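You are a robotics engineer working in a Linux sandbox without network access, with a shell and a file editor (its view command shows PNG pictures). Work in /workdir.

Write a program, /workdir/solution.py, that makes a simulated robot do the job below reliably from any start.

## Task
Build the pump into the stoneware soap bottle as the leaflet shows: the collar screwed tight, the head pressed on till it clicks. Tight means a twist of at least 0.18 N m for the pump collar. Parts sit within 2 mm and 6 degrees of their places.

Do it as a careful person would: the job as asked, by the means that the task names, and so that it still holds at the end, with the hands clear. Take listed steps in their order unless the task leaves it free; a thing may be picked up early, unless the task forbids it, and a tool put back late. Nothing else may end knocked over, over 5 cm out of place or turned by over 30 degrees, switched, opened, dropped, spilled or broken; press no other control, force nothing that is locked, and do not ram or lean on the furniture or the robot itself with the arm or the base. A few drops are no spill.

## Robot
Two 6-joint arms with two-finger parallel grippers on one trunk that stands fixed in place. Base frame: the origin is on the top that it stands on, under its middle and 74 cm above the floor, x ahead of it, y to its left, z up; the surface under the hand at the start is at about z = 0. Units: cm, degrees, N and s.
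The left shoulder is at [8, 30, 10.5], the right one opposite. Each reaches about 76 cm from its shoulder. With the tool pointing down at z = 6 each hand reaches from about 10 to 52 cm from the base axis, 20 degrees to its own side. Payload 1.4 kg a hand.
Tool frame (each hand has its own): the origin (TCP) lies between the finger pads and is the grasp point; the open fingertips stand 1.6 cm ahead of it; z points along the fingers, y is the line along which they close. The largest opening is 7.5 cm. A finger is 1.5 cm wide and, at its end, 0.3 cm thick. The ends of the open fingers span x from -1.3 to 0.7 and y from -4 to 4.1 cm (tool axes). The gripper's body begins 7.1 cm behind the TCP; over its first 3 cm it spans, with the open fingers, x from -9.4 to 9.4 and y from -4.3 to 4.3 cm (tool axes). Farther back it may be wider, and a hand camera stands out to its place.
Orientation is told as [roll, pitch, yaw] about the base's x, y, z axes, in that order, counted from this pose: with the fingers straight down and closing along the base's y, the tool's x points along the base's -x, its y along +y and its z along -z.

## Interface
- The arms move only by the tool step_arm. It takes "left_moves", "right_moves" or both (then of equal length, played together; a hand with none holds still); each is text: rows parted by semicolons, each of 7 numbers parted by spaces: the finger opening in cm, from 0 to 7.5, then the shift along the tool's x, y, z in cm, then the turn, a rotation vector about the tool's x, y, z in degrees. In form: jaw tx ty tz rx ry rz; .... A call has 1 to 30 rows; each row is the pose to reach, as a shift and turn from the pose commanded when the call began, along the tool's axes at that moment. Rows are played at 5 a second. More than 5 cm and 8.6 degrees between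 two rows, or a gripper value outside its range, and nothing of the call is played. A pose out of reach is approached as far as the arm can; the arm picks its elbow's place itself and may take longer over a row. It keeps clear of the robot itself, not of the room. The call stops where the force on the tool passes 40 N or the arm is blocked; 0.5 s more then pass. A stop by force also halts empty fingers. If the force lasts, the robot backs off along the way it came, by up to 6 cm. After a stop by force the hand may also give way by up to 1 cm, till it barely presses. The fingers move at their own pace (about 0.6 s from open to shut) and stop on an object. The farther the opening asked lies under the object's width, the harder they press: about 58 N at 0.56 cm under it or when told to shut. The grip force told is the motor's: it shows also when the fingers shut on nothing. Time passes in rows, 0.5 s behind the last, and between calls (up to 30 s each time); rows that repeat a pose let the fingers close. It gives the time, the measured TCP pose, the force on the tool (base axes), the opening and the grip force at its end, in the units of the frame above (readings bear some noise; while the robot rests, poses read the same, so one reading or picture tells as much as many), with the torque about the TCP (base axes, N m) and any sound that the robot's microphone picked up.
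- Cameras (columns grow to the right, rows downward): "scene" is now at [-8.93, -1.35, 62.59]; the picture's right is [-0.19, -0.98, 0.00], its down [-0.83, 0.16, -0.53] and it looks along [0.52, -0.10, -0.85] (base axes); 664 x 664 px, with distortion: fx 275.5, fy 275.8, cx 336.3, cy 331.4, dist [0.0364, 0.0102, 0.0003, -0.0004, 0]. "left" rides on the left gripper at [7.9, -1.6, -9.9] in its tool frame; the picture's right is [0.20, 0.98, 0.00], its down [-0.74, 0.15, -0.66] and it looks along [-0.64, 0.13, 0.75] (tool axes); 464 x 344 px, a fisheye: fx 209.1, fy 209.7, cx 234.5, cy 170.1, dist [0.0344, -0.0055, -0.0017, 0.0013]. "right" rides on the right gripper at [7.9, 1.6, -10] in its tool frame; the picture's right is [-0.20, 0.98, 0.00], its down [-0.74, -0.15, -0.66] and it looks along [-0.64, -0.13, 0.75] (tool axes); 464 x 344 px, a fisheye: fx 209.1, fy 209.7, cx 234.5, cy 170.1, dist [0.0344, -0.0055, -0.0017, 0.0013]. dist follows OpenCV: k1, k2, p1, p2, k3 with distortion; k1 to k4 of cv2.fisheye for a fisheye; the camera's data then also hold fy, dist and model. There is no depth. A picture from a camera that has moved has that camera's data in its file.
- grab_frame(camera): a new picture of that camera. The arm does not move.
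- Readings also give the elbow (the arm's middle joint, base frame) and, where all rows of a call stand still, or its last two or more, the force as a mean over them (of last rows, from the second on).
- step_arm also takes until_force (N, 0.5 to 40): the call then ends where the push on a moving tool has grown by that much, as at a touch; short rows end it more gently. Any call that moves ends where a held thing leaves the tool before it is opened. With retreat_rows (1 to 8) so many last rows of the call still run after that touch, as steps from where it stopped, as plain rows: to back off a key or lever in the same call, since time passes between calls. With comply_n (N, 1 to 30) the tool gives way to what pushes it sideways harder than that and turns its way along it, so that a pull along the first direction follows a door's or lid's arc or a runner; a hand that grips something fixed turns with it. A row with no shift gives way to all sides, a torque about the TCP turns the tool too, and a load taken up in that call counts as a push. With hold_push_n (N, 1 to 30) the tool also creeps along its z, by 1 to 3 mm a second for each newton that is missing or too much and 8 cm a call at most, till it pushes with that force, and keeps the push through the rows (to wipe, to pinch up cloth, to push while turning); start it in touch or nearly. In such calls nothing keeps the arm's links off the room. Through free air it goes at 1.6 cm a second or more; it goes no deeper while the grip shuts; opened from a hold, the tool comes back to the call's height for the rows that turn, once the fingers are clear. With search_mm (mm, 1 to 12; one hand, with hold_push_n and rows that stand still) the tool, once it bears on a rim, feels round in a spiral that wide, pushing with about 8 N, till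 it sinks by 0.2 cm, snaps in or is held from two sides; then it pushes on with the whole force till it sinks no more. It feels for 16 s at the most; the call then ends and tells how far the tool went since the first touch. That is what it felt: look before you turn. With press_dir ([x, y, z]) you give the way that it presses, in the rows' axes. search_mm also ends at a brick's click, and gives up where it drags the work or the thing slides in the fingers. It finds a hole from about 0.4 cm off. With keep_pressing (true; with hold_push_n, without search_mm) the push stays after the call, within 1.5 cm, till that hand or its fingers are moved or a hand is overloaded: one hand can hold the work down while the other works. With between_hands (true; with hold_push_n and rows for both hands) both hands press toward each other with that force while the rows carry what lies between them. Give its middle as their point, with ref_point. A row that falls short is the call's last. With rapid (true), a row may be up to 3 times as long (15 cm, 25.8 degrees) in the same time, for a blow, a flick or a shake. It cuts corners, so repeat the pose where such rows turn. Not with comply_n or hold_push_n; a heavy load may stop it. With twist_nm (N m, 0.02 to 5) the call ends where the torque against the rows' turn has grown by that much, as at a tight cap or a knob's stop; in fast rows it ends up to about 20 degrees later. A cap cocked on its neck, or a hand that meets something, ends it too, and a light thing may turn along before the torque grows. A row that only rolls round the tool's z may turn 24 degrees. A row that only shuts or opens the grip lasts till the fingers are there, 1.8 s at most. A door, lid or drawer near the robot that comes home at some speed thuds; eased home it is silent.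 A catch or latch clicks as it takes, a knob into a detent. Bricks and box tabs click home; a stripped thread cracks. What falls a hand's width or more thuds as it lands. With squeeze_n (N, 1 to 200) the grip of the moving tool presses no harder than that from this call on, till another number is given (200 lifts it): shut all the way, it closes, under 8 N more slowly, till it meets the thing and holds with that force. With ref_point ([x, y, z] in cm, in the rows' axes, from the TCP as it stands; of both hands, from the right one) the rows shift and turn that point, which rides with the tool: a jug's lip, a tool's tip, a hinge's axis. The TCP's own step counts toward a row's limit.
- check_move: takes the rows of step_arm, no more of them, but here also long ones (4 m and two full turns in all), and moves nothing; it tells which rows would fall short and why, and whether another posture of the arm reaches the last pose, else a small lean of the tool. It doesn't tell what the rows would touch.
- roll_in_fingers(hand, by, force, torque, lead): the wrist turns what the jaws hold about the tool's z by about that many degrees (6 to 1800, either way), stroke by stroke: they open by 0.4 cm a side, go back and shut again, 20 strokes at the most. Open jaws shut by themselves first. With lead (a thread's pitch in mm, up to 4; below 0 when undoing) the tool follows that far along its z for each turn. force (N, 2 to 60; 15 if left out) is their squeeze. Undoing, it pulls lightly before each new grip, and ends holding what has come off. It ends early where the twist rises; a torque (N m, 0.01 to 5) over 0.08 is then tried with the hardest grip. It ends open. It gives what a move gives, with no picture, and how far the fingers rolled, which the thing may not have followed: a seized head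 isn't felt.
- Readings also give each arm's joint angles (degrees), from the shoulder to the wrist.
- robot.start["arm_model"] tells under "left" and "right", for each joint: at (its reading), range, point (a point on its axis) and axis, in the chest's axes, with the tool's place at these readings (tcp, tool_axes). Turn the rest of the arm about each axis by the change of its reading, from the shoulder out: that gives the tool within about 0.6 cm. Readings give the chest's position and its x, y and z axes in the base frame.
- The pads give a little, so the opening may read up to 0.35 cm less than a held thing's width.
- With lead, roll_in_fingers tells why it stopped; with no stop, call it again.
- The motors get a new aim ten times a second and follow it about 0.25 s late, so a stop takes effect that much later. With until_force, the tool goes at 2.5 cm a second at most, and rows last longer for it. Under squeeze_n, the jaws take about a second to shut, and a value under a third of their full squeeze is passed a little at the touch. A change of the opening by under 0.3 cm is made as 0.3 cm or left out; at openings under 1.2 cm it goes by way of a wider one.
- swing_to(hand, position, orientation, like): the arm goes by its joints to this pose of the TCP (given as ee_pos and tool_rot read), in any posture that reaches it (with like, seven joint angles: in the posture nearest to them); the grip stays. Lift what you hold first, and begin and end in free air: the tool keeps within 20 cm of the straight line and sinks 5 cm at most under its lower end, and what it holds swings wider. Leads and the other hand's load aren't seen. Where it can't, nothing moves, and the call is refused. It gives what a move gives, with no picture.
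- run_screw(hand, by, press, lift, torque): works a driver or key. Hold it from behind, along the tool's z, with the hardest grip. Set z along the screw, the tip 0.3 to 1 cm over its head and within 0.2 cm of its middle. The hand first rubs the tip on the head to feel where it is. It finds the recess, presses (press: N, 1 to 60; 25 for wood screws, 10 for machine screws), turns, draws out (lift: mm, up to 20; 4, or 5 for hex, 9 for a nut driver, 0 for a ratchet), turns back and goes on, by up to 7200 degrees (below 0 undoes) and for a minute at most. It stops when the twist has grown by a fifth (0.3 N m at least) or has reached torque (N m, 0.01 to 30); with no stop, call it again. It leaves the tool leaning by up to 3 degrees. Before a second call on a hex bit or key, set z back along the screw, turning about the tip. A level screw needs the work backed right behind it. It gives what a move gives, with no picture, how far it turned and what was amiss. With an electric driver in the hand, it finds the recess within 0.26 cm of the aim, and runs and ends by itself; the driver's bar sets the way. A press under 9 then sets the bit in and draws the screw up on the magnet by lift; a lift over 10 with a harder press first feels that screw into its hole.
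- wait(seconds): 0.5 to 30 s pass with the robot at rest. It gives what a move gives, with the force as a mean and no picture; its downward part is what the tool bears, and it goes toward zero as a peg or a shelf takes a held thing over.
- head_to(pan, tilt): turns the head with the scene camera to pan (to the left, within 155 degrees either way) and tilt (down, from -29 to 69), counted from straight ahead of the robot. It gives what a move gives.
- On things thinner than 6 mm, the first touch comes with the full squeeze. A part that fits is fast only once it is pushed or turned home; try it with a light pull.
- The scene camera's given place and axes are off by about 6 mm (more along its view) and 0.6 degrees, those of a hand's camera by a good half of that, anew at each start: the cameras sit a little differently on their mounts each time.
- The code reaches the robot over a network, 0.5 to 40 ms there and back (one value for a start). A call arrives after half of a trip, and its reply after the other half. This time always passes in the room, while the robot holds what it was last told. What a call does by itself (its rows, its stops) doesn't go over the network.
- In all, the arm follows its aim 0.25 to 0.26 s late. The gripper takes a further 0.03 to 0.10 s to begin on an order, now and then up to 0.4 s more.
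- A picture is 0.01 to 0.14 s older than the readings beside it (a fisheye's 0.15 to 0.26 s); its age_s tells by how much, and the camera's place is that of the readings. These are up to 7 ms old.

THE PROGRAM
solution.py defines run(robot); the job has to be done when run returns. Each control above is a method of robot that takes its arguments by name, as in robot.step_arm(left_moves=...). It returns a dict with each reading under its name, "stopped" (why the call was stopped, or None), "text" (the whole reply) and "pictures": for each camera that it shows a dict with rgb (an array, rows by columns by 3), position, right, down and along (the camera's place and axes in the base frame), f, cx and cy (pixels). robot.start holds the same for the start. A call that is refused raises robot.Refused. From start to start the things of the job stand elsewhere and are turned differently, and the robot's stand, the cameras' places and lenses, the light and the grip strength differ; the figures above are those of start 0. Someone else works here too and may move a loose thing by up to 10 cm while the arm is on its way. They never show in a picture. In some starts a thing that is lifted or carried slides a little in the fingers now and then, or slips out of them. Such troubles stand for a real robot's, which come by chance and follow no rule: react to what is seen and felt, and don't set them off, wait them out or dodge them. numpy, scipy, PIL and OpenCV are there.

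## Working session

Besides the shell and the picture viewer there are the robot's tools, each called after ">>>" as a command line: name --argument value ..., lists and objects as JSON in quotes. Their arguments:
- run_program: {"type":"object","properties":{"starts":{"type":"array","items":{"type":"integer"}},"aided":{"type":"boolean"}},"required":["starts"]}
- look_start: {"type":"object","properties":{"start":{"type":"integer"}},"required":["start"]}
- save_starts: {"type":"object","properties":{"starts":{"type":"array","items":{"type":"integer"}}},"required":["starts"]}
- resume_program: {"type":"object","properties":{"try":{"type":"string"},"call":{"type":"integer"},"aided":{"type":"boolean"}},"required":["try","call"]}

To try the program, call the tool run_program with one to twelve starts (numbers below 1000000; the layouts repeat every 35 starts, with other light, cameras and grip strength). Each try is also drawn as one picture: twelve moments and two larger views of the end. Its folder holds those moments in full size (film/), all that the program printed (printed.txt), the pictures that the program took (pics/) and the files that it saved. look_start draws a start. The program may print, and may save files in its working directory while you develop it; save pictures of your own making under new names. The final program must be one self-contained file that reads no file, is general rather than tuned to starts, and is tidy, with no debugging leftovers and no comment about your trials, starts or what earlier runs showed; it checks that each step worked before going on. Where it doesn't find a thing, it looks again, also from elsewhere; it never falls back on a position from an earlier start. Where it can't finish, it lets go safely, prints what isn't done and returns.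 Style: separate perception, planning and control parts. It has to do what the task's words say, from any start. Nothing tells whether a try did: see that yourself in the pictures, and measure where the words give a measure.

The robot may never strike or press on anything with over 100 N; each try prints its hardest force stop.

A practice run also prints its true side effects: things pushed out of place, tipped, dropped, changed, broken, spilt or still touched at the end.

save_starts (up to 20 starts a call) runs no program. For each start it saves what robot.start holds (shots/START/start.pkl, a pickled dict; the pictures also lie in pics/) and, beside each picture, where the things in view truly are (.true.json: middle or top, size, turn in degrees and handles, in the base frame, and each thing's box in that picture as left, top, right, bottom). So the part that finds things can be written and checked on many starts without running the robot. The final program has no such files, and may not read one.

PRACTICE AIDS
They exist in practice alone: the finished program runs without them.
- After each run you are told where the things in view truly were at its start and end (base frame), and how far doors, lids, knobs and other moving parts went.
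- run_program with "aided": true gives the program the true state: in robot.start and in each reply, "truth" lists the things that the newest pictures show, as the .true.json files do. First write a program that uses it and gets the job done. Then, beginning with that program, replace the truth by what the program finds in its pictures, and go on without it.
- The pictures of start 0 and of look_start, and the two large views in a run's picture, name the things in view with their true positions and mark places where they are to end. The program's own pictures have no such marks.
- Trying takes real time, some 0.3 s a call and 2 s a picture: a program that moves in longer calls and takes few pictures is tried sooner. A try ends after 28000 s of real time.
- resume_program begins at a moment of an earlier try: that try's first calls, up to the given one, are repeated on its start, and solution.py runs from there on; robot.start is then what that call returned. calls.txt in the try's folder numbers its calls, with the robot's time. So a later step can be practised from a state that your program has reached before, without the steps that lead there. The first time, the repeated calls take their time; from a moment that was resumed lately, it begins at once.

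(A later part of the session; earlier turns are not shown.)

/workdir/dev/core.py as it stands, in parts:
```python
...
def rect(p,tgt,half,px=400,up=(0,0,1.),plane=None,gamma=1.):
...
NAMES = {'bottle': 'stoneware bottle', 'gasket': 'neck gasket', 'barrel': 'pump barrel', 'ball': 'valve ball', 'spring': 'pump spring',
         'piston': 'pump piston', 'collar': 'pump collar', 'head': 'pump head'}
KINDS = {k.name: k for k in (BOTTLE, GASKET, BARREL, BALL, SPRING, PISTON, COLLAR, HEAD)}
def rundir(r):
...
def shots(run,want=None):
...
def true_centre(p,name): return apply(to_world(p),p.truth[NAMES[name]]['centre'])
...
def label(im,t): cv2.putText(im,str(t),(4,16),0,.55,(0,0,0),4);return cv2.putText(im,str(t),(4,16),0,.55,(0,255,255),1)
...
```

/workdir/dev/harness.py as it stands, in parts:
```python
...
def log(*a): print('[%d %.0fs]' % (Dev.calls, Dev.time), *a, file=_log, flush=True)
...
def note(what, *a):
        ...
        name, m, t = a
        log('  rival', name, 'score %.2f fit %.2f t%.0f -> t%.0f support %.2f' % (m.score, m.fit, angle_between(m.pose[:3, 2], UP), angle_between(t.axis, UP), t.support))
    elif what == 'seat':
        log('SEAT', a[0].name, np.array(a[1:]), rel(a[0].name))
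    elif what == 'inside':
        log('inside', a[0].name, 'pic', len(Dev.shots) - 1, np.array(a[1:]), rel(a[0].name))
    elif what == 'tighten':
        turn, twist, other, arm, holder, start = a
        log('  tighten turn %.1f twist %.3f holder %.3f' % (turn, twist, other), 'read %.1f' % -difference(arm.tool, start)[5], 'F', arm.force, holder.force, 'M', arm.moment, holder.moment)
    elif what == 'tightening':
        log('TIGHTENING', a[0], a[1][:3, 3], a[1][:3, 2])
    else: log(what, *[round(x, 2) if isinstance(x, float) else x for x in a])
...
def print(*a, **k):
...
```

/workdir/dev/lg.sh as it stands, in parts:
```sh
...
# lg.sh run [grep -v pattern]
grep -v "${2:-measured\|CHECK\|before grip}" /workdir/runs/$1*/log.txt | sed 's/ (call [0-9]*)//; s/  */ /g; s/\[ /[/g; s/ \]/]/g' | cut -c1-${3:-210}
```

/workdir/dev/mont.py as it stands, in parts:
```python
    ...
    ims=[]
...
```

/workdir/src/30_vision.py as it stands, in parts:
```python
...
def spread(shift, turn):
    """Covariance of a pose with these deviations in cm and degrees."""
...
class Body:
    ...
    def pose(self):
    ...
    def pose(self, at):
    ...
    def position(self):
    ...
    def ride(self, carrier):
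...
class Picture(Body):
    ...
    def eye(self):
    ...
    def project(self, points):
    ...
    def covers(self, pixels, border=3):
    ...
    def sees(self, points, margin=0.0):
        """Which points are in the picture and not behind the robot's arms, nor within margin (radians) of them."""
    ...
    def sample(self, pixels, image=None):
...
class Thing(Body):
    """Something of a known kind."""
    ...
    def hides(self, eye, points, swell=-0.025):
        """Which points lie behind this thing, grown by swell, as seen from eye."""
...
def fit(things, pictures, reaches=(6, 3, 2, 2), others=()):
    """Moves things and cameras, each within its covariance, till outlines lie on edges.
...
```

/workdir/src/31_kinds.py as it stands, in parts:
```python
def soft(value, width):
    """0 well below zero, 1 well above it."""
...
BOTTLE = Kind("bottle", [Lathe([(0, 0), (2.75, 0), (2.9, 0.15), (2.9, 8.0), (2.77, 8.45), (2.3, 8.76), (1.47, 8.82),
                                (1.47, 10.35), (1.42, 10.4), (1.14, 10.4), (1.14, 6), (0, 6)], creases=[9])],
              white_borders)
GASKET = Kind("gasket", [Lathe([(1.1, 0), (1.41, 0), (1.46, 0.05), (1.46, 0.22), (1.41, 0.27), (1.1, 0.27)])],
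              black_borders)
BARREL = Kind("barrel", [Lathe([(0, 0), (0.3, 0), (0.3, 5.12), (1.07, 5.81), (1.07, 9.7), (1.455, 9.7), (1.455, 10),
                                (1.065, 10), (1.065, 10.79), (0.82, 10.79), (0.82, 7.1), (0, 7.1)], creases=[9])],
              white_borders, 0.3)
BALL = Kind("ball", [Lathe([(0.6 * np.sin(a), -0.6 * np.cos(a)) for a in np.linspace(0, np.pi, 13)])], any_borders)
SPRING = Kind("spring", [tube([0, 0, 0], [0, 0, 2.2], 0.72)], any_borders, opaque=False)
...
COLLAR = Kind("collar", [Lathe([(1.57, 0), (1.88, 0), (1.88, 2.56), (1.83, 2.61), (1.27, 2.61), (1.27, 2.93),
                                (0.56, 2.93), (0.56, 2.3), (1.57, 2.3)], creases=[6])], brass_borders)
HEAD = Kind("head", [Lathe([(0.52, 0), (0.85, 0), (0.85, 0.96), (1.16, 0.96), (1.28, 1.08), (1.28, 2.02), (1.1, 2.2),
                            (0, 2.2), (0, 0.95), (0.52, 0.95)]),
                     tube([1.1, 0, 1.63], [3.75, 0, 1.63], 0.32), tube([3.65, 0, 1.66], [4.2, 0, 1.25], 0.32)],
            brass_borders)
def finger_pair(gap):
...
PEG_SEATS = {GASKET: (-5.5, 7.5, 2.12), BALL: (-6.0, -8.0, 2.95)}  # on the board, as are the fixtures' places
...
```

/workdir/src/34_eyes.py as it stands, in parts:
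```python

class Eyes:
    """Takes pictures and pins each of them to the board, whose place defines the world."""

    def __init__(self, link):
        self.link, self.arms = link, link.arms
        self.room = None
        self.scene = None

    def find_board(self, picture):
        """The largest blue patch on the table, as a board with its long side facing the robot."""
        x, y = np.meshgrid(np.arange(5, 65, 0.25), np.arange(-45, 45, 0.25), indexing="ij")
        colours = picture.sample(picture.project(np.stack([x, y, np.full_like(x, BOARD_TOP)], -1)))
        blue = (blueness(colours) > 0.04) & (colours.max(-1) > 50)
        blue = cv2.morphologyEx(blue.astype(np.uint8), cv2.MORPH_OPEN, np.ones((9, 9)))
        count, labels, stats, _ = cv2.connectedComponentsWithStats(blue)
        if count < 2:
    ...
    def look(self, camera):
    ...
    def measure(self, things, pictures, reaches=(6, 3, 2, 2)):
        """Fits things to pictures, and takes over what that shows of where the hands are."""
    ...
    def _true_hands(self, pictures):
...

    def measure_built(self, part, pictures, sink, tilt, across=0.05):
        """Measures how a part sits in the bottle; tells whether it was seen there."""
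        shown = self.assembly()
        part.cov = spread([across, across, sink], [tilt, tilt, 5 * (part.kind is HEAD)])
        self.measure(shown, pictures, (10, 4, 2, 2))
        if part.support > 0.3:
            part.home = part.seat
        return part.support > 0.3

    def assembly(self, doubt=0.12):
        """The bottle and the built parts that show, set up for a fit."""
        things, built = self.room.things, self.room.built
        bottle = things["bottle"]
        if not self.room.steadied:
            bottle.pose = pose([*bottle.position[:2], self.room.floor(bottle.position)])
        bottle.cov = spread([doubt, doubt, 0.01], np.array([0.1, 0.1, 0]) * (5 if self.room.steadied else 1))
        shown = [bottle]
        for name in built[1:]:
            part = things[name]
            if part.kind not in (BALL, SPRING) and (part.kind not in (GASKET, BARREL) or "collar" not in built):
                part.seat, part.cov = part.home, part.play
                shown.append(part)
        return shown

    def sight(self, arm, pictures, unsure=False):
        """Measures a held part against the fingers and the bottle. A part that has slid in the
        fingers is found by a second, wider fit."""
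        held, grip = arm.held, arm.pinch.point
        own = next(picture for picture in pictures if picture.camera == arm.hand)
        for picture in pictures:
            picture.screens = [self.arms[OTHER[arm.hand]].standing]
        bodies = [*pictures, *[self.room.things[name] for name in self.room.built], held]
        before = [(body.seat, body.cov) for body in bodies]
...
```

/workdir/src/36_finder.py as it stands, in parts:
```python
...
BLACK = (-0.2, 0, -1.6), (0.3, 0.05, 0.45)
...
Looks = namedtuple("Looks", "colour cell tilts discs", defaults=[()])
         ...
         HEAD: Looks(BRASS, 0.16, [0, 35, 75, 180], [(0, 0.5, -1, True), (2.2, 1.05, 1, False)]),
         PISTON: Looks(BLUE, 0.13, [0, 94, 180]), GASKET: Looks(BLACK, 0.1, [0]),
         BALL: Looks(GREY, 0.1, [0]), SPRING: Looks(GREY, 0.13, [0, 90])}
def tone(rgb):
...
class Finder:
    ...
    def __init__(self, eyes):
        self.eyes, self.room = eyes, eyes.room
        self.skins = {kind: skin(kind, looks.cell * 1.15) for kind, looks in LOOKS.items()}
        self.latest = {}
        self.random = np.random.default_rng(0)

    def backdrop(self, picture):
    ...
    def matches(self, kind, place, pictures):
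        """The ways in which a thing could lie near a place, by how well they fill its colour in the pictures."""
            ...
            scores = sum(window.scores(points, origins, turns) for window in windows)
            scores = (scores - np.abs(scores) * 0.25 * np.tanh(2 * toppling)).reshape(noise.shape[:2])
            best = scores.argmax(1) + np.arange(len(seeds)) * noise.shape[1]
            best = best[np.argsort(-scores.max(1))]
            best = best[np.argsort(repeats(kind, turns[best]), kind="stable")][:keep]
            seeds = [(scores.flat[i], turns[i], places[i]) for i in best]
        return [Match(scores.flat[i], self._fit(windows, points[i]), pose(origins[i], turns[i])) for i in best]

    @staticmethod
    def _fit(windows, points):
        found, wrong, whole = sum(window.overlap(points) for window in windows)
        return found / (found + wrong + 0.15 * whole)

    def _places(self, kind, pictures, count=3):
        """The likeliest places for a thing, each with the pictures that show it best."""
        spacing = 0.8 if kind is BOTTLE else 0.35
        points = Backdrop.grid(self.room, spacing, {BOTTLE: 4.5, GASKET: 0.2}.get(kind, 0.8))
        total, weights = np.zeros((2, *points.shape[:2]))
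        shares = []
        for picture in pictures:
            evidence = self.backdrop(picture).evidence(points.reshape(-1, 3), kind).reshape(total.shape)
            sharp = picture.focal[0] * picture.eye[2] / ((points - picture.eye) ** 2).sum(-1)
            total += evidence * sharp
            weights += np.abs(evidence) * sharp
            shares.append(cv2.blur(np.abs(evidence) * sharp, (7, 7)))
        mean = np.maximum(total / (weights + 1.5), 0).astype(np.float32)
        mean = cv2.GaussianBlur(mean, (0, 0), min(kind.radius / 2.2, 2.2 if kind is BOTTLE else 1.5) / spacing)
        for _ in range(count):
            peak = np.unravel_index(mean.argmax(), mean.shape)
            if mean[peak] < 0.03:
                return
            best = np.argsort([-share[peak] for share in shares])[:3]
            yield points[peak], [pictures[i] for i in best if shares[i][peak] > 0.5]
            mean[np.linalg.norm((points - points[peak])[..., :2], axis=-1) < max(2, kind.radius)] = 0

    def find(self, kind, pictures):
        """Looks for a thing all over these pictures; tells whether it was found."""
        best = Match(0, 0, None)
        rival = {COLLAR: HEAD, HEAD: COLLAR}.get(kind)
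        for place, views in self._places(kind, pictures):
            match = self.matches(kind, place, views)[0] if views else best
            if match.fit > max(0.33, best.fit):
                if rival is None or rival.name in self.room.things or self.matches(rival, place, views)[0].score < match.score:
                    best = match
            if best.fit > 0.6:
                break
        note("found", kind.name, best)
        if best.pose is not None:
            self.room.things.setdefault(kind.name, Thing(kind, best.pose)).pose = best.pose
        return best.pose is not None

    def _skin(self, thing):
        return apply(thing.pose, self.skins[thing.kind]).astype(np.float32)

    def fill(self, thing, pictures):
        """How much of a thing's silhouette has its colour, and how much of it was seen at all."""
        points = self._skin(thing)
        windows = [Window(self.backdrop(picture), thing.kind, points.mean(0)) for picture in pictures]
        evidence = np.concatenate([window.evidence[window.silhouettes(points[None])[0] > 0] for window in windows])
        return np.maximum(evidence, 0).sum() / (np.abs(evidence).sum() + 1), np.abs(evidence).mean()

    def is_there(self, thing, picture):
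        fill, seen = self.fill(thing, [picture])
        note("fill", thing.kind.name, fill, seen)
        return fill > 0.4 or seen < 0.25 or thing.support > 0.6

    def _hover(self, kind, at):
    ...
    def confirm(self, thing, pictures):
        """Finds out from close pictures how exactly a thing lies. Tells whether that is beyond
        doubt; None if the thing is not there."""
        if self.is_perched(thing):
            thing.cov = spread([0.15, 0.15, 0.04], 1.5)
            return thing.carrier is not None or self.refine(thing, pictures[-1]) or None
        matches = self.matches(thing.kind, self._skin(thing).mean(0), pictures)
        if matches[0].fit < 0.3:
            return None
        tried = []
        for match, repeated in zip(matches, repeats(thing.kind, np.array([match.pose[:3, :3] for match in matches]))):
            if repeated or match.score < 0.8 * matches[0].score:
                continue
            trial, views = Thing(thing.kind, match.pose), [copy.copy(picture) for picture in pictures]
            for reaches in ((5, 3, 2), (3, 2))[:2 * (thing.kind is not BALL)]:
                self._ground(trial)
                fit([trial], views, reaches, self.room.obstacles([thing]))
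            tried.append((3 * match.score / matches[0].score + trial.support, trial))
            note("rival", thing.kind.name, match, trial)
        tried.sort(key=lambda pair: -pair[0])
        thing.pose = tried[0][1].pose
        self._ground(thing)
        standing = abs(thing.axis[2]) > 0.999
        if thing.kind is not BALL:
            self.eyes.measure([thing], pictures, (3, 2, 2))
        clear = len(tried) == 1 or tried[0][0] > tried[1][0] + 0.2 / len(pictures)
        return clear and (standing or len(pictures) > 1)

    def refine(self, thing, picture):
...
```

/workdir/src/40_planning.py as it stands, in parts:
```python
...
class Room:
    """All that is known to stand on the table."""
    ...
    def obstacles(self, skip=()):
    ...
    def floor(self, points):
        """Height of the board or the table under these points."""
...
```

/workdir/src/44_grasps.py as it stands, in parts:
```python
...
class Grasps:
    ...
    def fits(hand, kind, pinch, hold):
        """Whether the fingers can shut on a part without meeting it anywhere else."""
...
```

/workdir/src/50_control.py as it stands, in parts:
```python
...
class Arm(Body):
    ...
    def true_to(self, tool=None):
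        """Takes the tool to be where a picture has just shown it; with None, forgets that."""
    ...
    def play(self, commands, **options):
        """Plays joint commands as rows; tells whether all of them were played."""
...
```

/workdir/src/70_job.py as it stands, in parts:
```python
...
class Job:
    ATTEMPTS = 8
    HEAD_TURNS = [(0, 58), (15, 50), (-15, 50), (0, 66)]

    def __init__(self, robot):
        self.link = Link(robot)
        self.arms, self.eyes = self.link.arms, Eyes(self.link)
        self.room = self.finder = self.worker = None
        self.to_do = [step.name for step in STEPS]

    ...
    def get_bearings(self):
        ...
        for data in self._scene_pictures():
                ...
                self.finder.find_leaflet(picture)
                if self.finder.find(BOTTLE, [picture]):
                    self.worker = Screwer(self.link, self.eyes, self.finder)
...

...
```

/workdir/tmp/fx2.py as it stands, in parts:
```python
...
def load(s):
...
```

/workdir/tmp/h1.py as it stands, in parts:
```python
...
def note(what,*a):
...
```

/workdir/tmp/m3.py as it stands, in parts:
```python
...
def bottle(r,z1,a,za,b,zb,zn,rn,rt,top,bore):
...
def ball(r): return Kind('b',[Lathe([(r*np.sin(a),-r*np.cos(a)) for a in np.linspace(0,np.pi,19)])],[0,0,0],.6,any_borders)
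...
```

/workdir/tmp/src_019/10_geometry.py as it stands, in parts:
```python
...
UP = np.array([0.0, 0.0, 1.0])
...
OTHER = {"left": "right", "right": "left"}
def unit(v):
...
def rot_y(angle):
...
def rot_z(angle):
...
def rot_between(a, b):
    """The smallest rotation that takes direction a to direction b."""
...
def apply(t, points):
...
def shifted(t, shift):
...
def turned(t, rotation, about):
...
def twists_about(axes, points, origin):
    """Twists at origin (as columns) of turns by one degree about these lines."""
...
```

```bash
cd /workdir && grep "tighten turn\|stroke\|SAYS\|TIGHTENING" runs/021_start0/log.txt | awk -F'[][ ]' '$2>=600' | sed 's/  */ /g; s/ F \[.*//; s/lag \[[^]]*\]//; s/tighten turn/t/; s/TRUE collar origin//; s/(call [0-9]*)//' | cut -c1-140 | head -120 | paste -sd'|' | sed 's/\[[0-9]* [0-9]*s\] t / /g; s/twist //g; s/holder //g' | fold -w 3000
```

```text
[601 875s] stroke collar [10.08]   [ 0. 0. 10.04] tilt 0 yaw -137.0  bottle [41.4, 6.7, 6.4] tilt 0 yaw -43.0|[612 900s] stroke collar [9.98]   [0. 0. 9.93] tilt 0 yaw 103.0  bottle [41.4, 6.7, 6.4] tilt 0 yaw -45.0|[628 932s] stroke collar [9.88]   [0. 0. 9.84] tilt 0 yaw -17.0  bottle [41.4, 6.7, 6.4] tilt 0 yaw -45.0|[641 960s] stroke collar [9.78]   [0. 0. 9.73] tilt 0 yaw -138.0  bottle [41.4, 6.7, 6.4] tilt 0 yaw -46.0|[652 985s] stroke collar [9.69]   [0. 0. 9.64] tilt 0 yaw 102.0  bottle [41.4, 6.7, 6.4] tilt 0 yaw -46.0|[664 1012s] stroke collar [9.58]   [0. 0. 9.54] tilt 0 yaw -18.0  bottle [41.4, 6.7, 6.4] tilt 0 yaw -47.0|[676 1039s] stroke collar [9.48]   [0. 0. 9.43] tilt 0 yaw -138.0  bottle [41.4, 6.7, 6.4] tilt 0 yaw -47.0|[689 1067s] stroke collar [9.38]   [0. 0. 9.34] tilt 0 yaw 102.0  bottle [41.4, 6.7, 6.4] tilt 0 yaw -48.0|[702 1095s] stroke collar [9.28]   [0. 0.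 9.23] tilt 0 yaw -18.0  bottle [41.4, 6.7, 6.4] tilt 0 yaw -48.0|[703 1098s] TIGHTENING Strokes(cost=np.float64(2.0698000728011565), hand='left', lean=np.int64(80), spin=np.int64(330), angle=30) [40.89 6.8|[723 1138s] stroke collar [9.25]   [0. 0. 9.23] tilt 0 yaw -18.0  bottle [41.4, 6.7, 6.4] tilt 0 yaw -48.0| 3.0 0.106 -0.043 read 2.4| 5.4 0.126 -0.061 read 4.5| 5.6 0.124 -0.104 read 5.2| 6.2 0.166 -0.135 read 5.7| 6.8 0.162 -0.139 read 6.2| 7.2 0.144 -0.134 read 6.7| 7.7 0.158 -0.101 read 7.1| 8.1 0.178 -0.122 read 7.6| 8.6 0.127 -0.103 read 8.1| 9.1 0.138 -0.123 read 8.5| 9.5 0.214 -0.189 read 8.9| 10.1 0.244 -0.167 read 9.6| 10.8 0.313 -0.243 read 10.3| 11.5 0.282 -0.187 read 11.2| 12.2 0.256 -0.244 read 11.7| 12.7 0.288 -0.234 read 12.1| 13.1 0.277 -0.280 read 12.6| 13.6 0.314 -0.296 read 13.1| 14.3 0.345 -0.262 read 13.7| 15.0 0.366 -0.347 read 14.7| 15.9 0.361 -0.384 read 15.2| 16.2 0.385 -0.352 read 15.6| 16.8 0.413 -0.427 read 16.3| 17.6 0.399 -0.397 read 17.6| 18.6 0.401 -0.385 read 18.2| 19.2 0.312 -0.367 read 19.2| 20.2 0.409 -0.377 read 19.9| 20.9 0.396 -0.392 read 20.6| 21.6 0.361 -0.367 read 20.9| 21.9 0.367 -0.362 read 21.8| 22.8 0.430 -0.371 read 22.6|[783 1212s] stroke collar [9.24]   [0. 0. 9.23] tilt 0 yaw -35.0  bottle [41.4, 6.7, 6.4] tilt 0 yaw -48.0|[788 1223s] SAYS the head is not where it was seen|[925 1423s] SAYS The pump is built.
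```

```bash
cd /workdir && cat > tmp/b1.py <<'E'
import sys; sys.path.insert(0,'/workdir/dev')
from core import *
ims=[]
for run in sys.argv[1:]:
    def want(i,s):
        if s['camera']=='scene': return False
        b=apply(s['board'],PEG_SEATS[BALL]);return np.linalg.norm(s['pose'][:3,3]-b)<19
    P=shots(run,want);got={0:0,1:0}
    for p in P:
        b=apply(p.board.pose,PEG_SEATS[BALL])
        if NAMES['ball'] not in p.truth or 'blue work board' not in p.truth: continue
        on=int(np.linalg.norm(true_centre(p,'ball')-b)<.4)
        if not p.sees(b+np.eye(3)*.5).all() or got[on]>=2 or (on and p.tag!='ball'): continue
        bot=Thing(BOTTLE,p.s['things']['bottle'])
        if bot.hides(p.eye,b[None],.6)[0]: continue
        got[on]+=1
        A=rot_between(UP,b-p.eye);s=np.arange(-7,8)*.06;u,v=np.meshgrid(s,s);m=np.hypot(u,v)<.43
        t=tone(p.sample(p.project(b+u[...,None]*A[:,0]+v[...,None]*A[:,1])))
        g=t[...,2];sp=np.median(np.abs(g-cv2.GaussianBlur(g,(0,0),2.5))[m])
        ims.append((on,label(rect(p,b,1.3,150)[0],'%s %.3f %.2f'%(run[9:],sp,np.median(t[...,0][m])))))
ims=[i for on,i in ims if on]+[i for on,i in ims if not on];ims+=[ims[0]*0]*10
cv2.imwrite('tmp/o.png',np.vstack([np.hstack(ims[i:i+10]) for i in range(0,len(ims)-10,10)]))
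E
python3 tmp/b1.py 020_start20 020_start8 021_start0 021_start2 021_start3 021_start12 021_start15 021_start21 021_start22 021_start7 021_start33 021_start19
```

```text
(no output)
```

View /workdir/tmp/o.png

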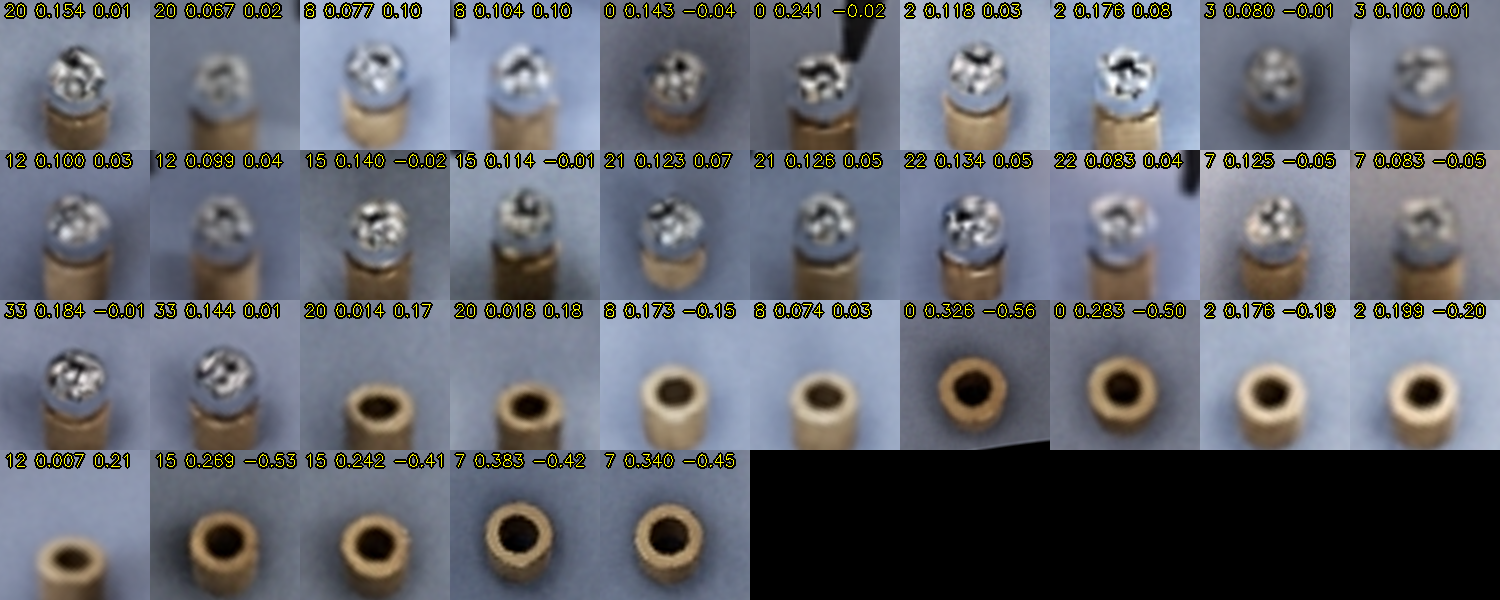

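```bash
cd /workdir && cp -r src tmp/src_before_ctx && python3 - <<'E'
import re
def sub(path, old, new, count=1):
    s=open(path).read(); assert s.count(old)>=1, (path, old); open(path,'w').write(s.replace(old,new,count))

# ---- eyes: coil shift, turned hypotheses
sub('src/34_eyes.py', '''

class Eyes:
''', '''

def facing_grid(picture, middle, up, rows, columns, cell=0.06):
    """Points round middle on a plane that faces the camera, the rows rising along up."""
    ray = unit(middle - picture.eye)
    across = unit(np.cross(ray, up))
    return middle + cell * (np.arange(-rows, rows + 1)[:, None, None] * np.cross(across, ray)
                            + np.arange(-columns, columns + 1)[:, None] * across)


def coil_shift(spring, pictures, screens):
    """How far a spring has slid along its axis, going by where its stripes end: to its outline,
    one coil's edge is as good as the next."""
    shifts, middle = np.arange(-0.9, 0.91, 0.03), apply(spring.pose, SPRING.middle)
    scores, ups = -8 * shifts ** 2, np.arange(-40, 41) * 0.06
    for picture in pictures:
        points, ray = facing_grid(picture, middle, spring.axis, 40, 8), unit(middle - picture.eye)
        shade = np.log(picture.sample(picture.project(points)).mean(-1) + 20)
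        fine, coarse = (cv2.GaussianBlur(shade, (0, 0), 1.2, sigmaY=blur) for blur in (0.6, 1.2))
        stripes = cv2.GaussianBlur(np.abs(fine - coarse), (0, 0), 1)
        seen = picture.sees(points)
        for screen in screens:
            seen[seen] = ~screen.hides(picture.eye, points[seen] + 3 * ray, 0.15)
        core = stripes[seen & (np.abs(ups) < 0.9)[:, None]]
        if len(core) > 20:
            evidence = np.clip(np.log(stripes / np.median(core) + 1e-3) + 1, -0.7, 0.7) * seen
            sine, cosine = np.linalg.norm(np.cross(ray, spring.axis)), abs(ray @ spring.axis)
            scores += soft(0.1 + 1.1 * sine + 0.68 * cosine - np.abs(ups - shifts[:, None] * sine), 0.06) @ evidence.mean(1)
    return shifts[scores.argmax()]


class Eyes:
''')
s=open('src/34_eyes.py').read()
i=s.index('    def sight(self')
s=s[:i]+'''    @staticmethod
    def _seat_in(fingers, held, grip, seat, tip, shift, turn):
        """Sets a held part up for a fit: centred between the fingers, tipped so far about their
        closing line, and with this much play."""
        seat = shifted(seat, [0, -apply(seat, grip)[1], 0])
        held.carrier, held.seat = fingers, turned(seat, rot_y(tip), apply(seat, grip))
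        lever = np.hstack([np.eye(6, 3), twists_about(np.eye(3), apply(held.pose, [grip]), held.position)])
        lever = lever @ np.kron(np.eye(2), fingers.pose[:3, :3])
        if held.kind is SPRING:
            lever[:3] -= 0.95 * np.outer(held.axis, held.axis @ lever[:3])
            turn = np.minimum(turn, 1.5)
        held.cov = lever @ spread(shift, turn) @ lever.T

    def sight(self, arm, pictures, unsure=False):
        """Measures a held part against the fingers and the bottle. A part that has slid or tipped
        in the fingers is found by further, wider fits."""
        held, own = arm.held, next(picture for picture in pictures if picture.camera == arm.hand)
        for picture in pictures:
            picture.screens = [self.arms[OTHER[arm.hand]].standing]
        fingers = Thing(finger_pair(arm.gap), arm.tool, spread(0.03, 0.1))
        fingers.ride(own)
        bodies = [*pictures, *[self.room.things[name] for name in self.room.built], fingers, held]
        before, best = [(body.seat, body.cov) for body in bodies], None
        trials = [(0, self.LOOSE, 0), (0, self.FIRM, 0.08)] if unsure else [(0, self.FIRM, 0), (0, self.LOOSE, 0.08)]
        if unsure and len(pictures) > 1 and held.kind not in (SPRING, BARREL):
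            trials += [(tip, self.LOOSE, 0.1) for tip in (20, -20, 40, -40, 60, -60)]
        for tip, (shift, turn, reaches), margin in trials:
            for body, (seat, cov) in zip(bodies, before):
                body.seat, body.cov = seat, cov
            self._seat_in(fingers, held, arm.pinch.point, held.seat, tip, shift, turn)
            things = [*self.assembly(), fingers] + [held] * (held.kind is not BALL)
            fit(things, sorted(pictures, key=lambda picture: picture is own), reaches, self.room.obstacles(things))
            support = things[-1].support
            if best is None or support - margin > best[0]:
                best = support - 0.1 * bool(tip), support, things[0].support, [(body.seat, body.cov) for body in bodies]
            if support > 0.6 or held.kind is BALL:
                break
        _, held.support, things[0].support, fitted = best
        for body, (seat, cov) in zip(bodies, fitted):
            body.seat, body.cov = seat, cov
        if held.kind is SPRING:
            held.pose = shifted(held.pose, held.axis * coil_shift(held, pictures, [fingers, self.room.things["barrel"]]))
        held.carrier, tool = arm, fingers.pose
        self._true_hands(pictures)
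        arm.true_to(tool)
        note("measured", [thing for thing in things if thing is not fingers], pictures)
'''
s=s.replace('''whose place defines the world."""

''','''whose place defines the world."""

    # a held part's play in the fingers (cm and degrees, in the tool's axes), and the reaches of its fit
    FIRM = [0.04, 0.03, 0.04], [0.7, 1, 0.5], (10, 3, 2, 2)
    LOOSE = [0.25, 0.03, 0.25], [1.5, 5, 1], (20, 5, 2, 2)

''')
s=s.replace('''        shown = [bottle]
        for name in built[1:]:
            part = things[name]
            if part.kind not in (BALL, SPRING) and (part.kind not in (GASKET, BARREL) or "collar" not in built):
''','''        shown, covers = [bottle], {"gasket": "barrel", "barrel": "collar", "ball": "barrel", "spring": "barrel"}
        for name in built[1:]:
            part = things[name]
            if covers.get(name) not in built:
''')
open('src/34_eyes.py','w').write(s)
E
sed -n 28,60p src/36_finder.py >/dev/null; grep -n "def sees" -A8 src/30_vision.py; grep -n "bottle_has_moved" src/*.py
```

```text
79:    def sees(self, points, margin=0.0):
80-        """Which points are in the picture and not behind the robot's arms, nor within margin (radians) of them."""
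81-        seen = self.covers(self.project(points))
82-        for screen in self.screens:
83-            seen[seen] = ~screen.hides(self.eye, points[seen], margin)
84-        return seen
85-
86-    def sample(self, pixels, image=None):
87-        image = self.rgb if image is None else image
src/36_finder.py:392:    def bottle_has_moved(self):
src/60_work.py:32:        if not self.room.steadied and self.finder.bottle_has_moved():
src/70_job.py:137:            self.finder.bottle_has_moved()
```

```bash
cd /workdir && cat > tmp/b2.py <<'E'
import sys; sys.path.insert(0,'/workdir/dev')
from core import *
rnd=np.random.default_rng(0)
for run in sys.argv[1:]:
    P=shots(run,lambda i,s:s['camera']=='scene' and 'bottle' in s['things']);R=[]
    for p in P[1::3]:
        room=Room(p.board)
        for n,t in p.s['things'].items(): room.things[n]=Thing(KINDS[n],t)
        b=room.things['bottle'];c=true_centre(p,'bottle');row=[]
        for d in (0,1.3,3,7):
            a=rnd.uniform(0,6.28);at=pose([c[0]+d*np.cos(a),c[1]+d*np.sin(a),1.2])
            t=Thing(BOTTLE,at,spread([.15,.15,.01],[.1,.1,0]));q=copy.copy(p)
            fit([t],[q],(2,2),room.obstacles([b]));row+=[t.support,t.points]
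        R.append(row)
    R=np.array(R);ok=R[:,1]>25
    print(run,len(R),'hidden',(~ok).sum(),'true',np.percentile(R[ok,0],[0,10,50]),'pts',np.percentile(R[ok,1],[0,50]),'off',*[np.percentile(R[R[:,k+1]>25,k],[50,100]) for k in (2,4,6)])
E
python3 tmp/b2.py 020_start20 020_start8 021_start0 021_start2 021_start3 021_start12 021_start15 021_start21 021_start22 021_start7 021_start33 021_start19; grep -n "SAYS\|found bottle" runs/021_start22/log.txt | head -20 | cut -c1-160
```

```text
020_start20 24 hidden 5 true [0.75 0.8  0.88] pts [45. 61.] off [0.22 0.55] [0.14 0.29] [0.09 0.25]
020_start8 23 hidden 4 true [0.66 0.78 0.81] pts [32. 64.] off [0.2  0.58] [0.17 0.37] [0.14 0.23]
021_start0 28 hidden 3 true [0.24 0.74 0.84] pts [26. 63.] off [0.21 0.73] [0.12 0.27] [0.09 0.28]
021_start2 26 hidden 4 true [0.51 0.72 0.86] pts [40. 66.] off [0.15 0.63] [0.11 0.23] [0.05 0.16]
021_start3 25 hidden 1 true [0.75 0.77 0.85] pts [31. 68.] off [0.25 0.63] [0.11 0.3 ] [0.1  0.26]
021_start12 21 hidden 2 true [0.78 0.8  0.85] pts [30. 84.] off [0.25 0.6 ] [0.09 0.27] [0.06 0.2 ]
021_start15 21 hidden 2 true [0.71 0.76 0.81] pts [33. 58.] off [0.25 0.62] [0.09 0.22] [0.09 0.17]
021_start21 31 hidden 1 true [0.65 0.75 0.85] pts [29. 47.] off [0.22 0.68] [0.11 0.35] [0.06 0.17]
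021_start22 24 hidden 4 true [0.47 0.71 0.75] pts [41. 64.] off [0.19 0.64] [0.09 0.27] [0.09 0.24]
021_start7 28 hidden 3 true [0.61 0.7  0.78] pts [48. 61.] off [0.3  0.62] [0.11 0.46] [0.12 0.25]
021_start33 18 hidden 3 true [0.48 0.68 0.77] pts [30. 66.] off [0.26 0.55] [0.13 0.2 ] [0.18 0.23]
021_start19 18 hidden 0 true [0.77 0.78 0.88] pts [47. 88.] off [0.21 0.64] [0.11 0.22] [0.08 0.17]
1:[0 0s] found bottle fit 0.84 at [31.99  7.8   1.  ] t0 err [-0.06  0.25 -0.2 ]
63:[156 270s] found bottle fit 0.53 at [32.75  8.17  1.  ] t0 err [ 0.61  0.62 -0.2 ]
69:[168 285s] found bottle fit 0.51 at [33.33  8.35  1.  ] t0 err [ 1.19  0.8  -0.2 ]
73:[171 290s] found bottle fit 0.58 at [33.52  8.24  1.  ] t0 err [ 1.37  0.68 -0.2 ]
74:[171 290s] SAYS the bottle has been moved
76:[178 302s] found bottle fit 0.64 at [32.43  8.    1.  ] t0 err [ 0.28  0.44 -0.2 ]
87:[196 336s] SAYS the bottle is not where it was
90:[212 369s] SAYS the bottle is not where it was
93:[228 401s] SAYS the bottle is not where it was
96:[244 431s] SAYS the bottle is not where it was
99:[260 460s] SAYS the bottle is not where it was
102:[274 488s] SAYS the spring slipped out of the fingers
115:[307 546s] SAYS the fingers did not get hold of the spring
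116:[307 546s] SAYS the spring could not be fitted
117:[315 562s] SAYS Not done: spring, piston, collar, head
```

```bash
cd /workdir && python3 - <<'E'
def sub(path, old, new, count=1):
    s=open(path).read(); assert s.count(old)>=1, (path, old); open(path,'w').write(s.replace(old,new,count))
F='src/36_finder.py'
sub(F,'GASKET: Looks(BLACK, 0.1, [0]),','GASKET: Looks(BLACK, 0.1, [0, 25]),')
sub(F,'''        self.latest = {}
''','''        self.latest = {}
        self.letdowns = []  # places where the thing now wanted was not got
''')
sub(F,'''        for _ in range(count):
            peak =''','''        mean *= self._credit(points)
        for _ in range(count):
            peak =''')
sub(F,'''    def _places(self, kind''','''    def _credit(self, points):
        """Less than 1 near places that have been a letdown."""
        return 0.75 ** sum(np.linalg.norm((points - place)[..., :2], axis=-1) < 1.8 for place in self.letdowns)

    def _places(self, kind''')
sub(F,'''            match = self.matches(kind, place, views)[0] if views else best
''','''            match = self.matches(kind, place, views)[0] if views else best
            match = match._replace(fit=match.fit * self._credit(place))
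''')
sub(F,'''    def is_there(self, thing, picture):
        fill, seen = self.fill(thing, [picture])
        note("fill", thing.kind.name, fill, seen)
        return fill > 0.4 or seen < 0.25 or thing.support > 0.6
''','''    @staticmethod
    def _glitters(ball, picture):
        """Whether the ball's place has the speckled grey of mirroring steel."""
        tones = tone(picture.sample(picture.project(facing_grid(picture, ball.position, [1, 0.1, 0], 6, 6))))
        speckle = np.abs(tones[..., 2] - cv2.GaussianBlur(tones[..., 2], (0, 0), 2.5))
        return np.median(speckle) > 0.04 and np.percentile(tones[..., 0], 15) > -0.22

    def is_there(self, thing, picture):
        fill, seen = self.fill(thing, [picture])
        note("fill", thing.kind.name, fill, seen)
        return fill > 0.4 or seen < 0.25 or (self._glitters(thing, picture) if thing.kind is BALL else thing.support > 0.6)
''')
sub(F,'''        return clear and (standing or len(pictures) > 1)
''','''        doubtful = thing.kind in (COLLAR, HEAD) and thing.support < 0.5
        return clear and len(pictures) > (not standing) + doubtful
''')
s=open(F).read();i=s.index('    def bottle_has_moved')
s=s[:i]+'''    def _outlined_bottle(self, picture, doubt, reaches):
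        """A copy of the bottle, fitted to its edges in a picture."""
        bottle = self.room.things["bottle"]
        trial = Thing(BOTTLE, pose([*bottle.position[:2], self.room.floor(bottle.position)]), spread([doubt, doubt, 0.01], 0.1))
        fit([trial], [copy.copy(picture)], reaches, self.room.obstacles([bottle]))
        trial.support *= trial.points > 25
        return trial

    def find_bottle(self, picture, least=0.4):
        """Looks for the bottle all over a picture; tells whether that much of its outline was found."""
        if not self.find(BOTTLE, [picture]):
            return False
        trial = self._outlined_bottle(picture, 0.7, (8, 3, 2))
        self.room.things["bottle"].pose = trial.pose
        return trial.support > least

    def bottle_has_moved(self):
        """Looks at the bottle with the scene camera, and follows it if someone has moved it."""
        bottle, picture = self.room.things["bottle"], self.eyes.look("scene")
        before, support = bottle.pose, self._outlined_bottle(picture, 0.15, (2, 2)).support
        if (support < 0.6 and self.find_bottle(picture, max(0.55, support + 0.15))
                and np.linalg.norm(bottle.position - before[:3, 3]) > 0.8):
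            return True
        bottle.pose = before
        return False
'''
open(F,'w').write(s)
sub('src/70_job.py','if self.finder.find(BOTTLE, [picture]):','if self.finder.find_bottle(picture):')
sub('src/70_job.py','ATTEMPTS = 8','ATTEMPTS = 12')
sub('src/34_eyes.py','''    def measure_built(self''','''    def measure_bottle(self, pictures):
        """Measures where the bottle stands, also if it has been pushed a little; tells whether it was seen."""
        bottle = self.room.things["bottle"]
        before = bottle.pose
        for doubt, reaches in ((0.25, (12, 3, 2)), (1.0, (30, 8, 3, 2))):
            self.measure(self.assembly(doubt), pictures, reaches)
            if bottle.support > 0.45:
                return True
            bottle.pose = before
        return False

    def measure_built(self''')
E
cat > tmp/b3.py <<'E'
import sys,re; sys.path.insert(0,'/workdir/dev')
from core import *
ims=[]
for run in sys.argv[1:]:
    F=pickle.load(open(rundir(run)+'/trace.pkl','rb'))['fits']
    L=[(m[0],int(m[1])) for m in re.findall(r'inside (\w+) pic (\d+)',open(rundir(run)+'/log.txt').read())]
    P={p.index:p for p in shots(run,lambda i,s:i in [j for _,j in L])}
    for name,j in L:
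        f=[f for f in F if f['pictures'][0][0]==j][-1];p=P[j];p.pose=f['pictures'][0][1];b=[t for n,t,_ in f['things'] if n=='barrel'][0]
        circle=np.array([rot_z(t)[:,0] for t in range(0,360,15)])
        g=np.array([p.sample(p.project(apply(b,UP*10.79+r*circle))).mean(-1) for r in (.88,.95,1.02,1.15,1.3)])
        rim=g[:3].max(0);fl=g[3:].min(0)
        ims.append(label(rect(p,apply(b,UP*10.79),1.9,170,up=(1,0,0))[0],'%s %.2f %.2f'%(run[9:],np.sort(g[1])[2]/np.median(g[1]),np.sort(fl)[1]/np.median(fl))))
ims+=[ims[0]*0]*9
cv2.imwrite('tmp/o.png',np.vstack([np.hstack(ims[i:i+9]) for i in range(0,len(ims)-9,9)]))
E
python3 tmp/b3.py 020_start20 020_start8 021_start0 021_start2 021_start3 021_start12 021_start15 021_start21 021_start22 021_start7 
sed -i 's/^        ims.append((on,label.*/        ims.append((on,Finder._glitters(Thing(BALL,pose(b)),p)))/; /^ims=\[i for on/d; s/^cv2.imwrite.*/print([(int(a),int(b)) for a,b in ims if a!=b],len(ims))/' tmp/b1.py && python3 tmp/b1.py 020_start20 020_start8 021_start0 021_start2 021_start3 021_start12 021_start15 021_start21 021_start22 021_start7 021_start33 021_start19
```

```text
[] 35Traceback (most recent call last):
  File "/workdir/tmp/b3.py", line 9, in <module>
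    f=[f for f in F if f['pictures'][0][0]==j][-1];p=P[j];p.pose=f['pictures'][0][1];b=[t for n,t,_ in f['things'] if n=='barrel'][0]
      ~~~~~~~~~~~~~~~~~~~~~~~~~~~~~~~~~~~~~~~~^^^^
IndexError: list index out of range
```

View /workdir/tmp/o.png

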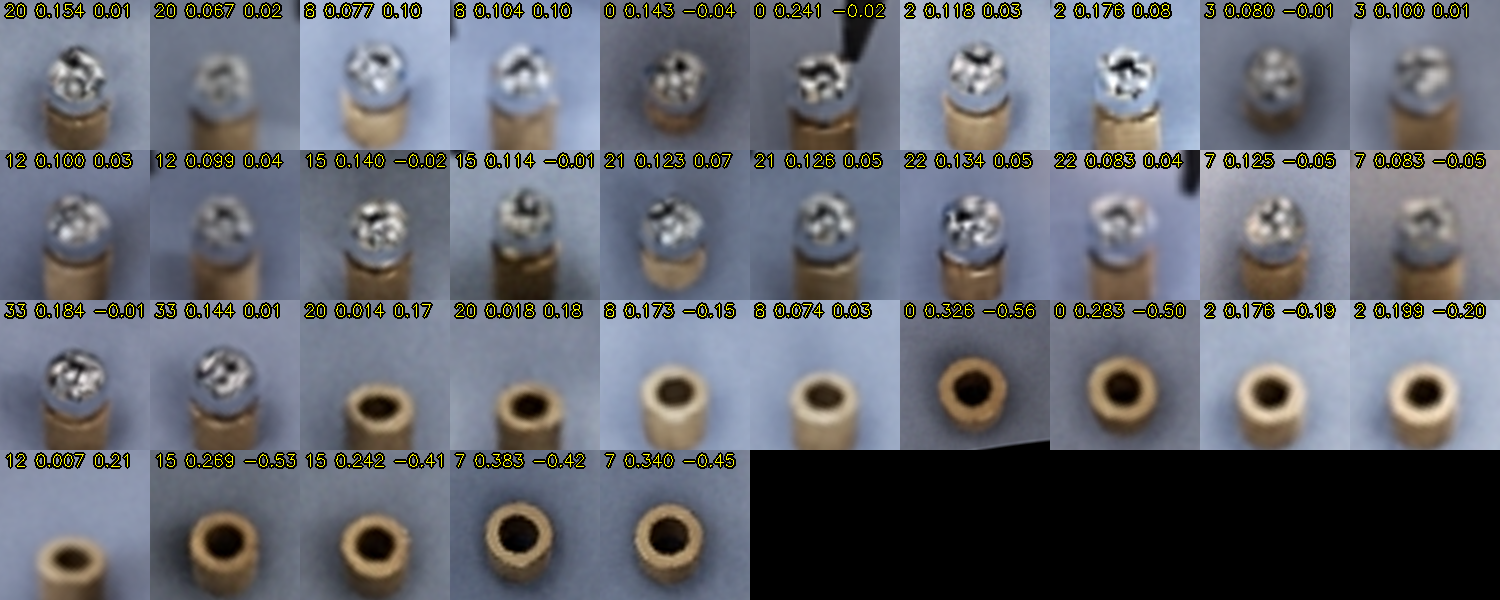

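```bash
cd /workdir && sed -i "s/        f=\[f for f in F if f\['pictures'\]\[0\]\[0\]==j\]\[-1\];/        f=[f for f in F if f['pictures'][0][0]==j]\n        if not f: continue\n        f=f[-1];/" tmp/b3.py && python3 tmp/b3.py 020_start20 020_start8 021_start0 021_start2 021_start3 021_start12 021_start15 021_start21 021_start22 021_start7
```

```text
(no output)
```

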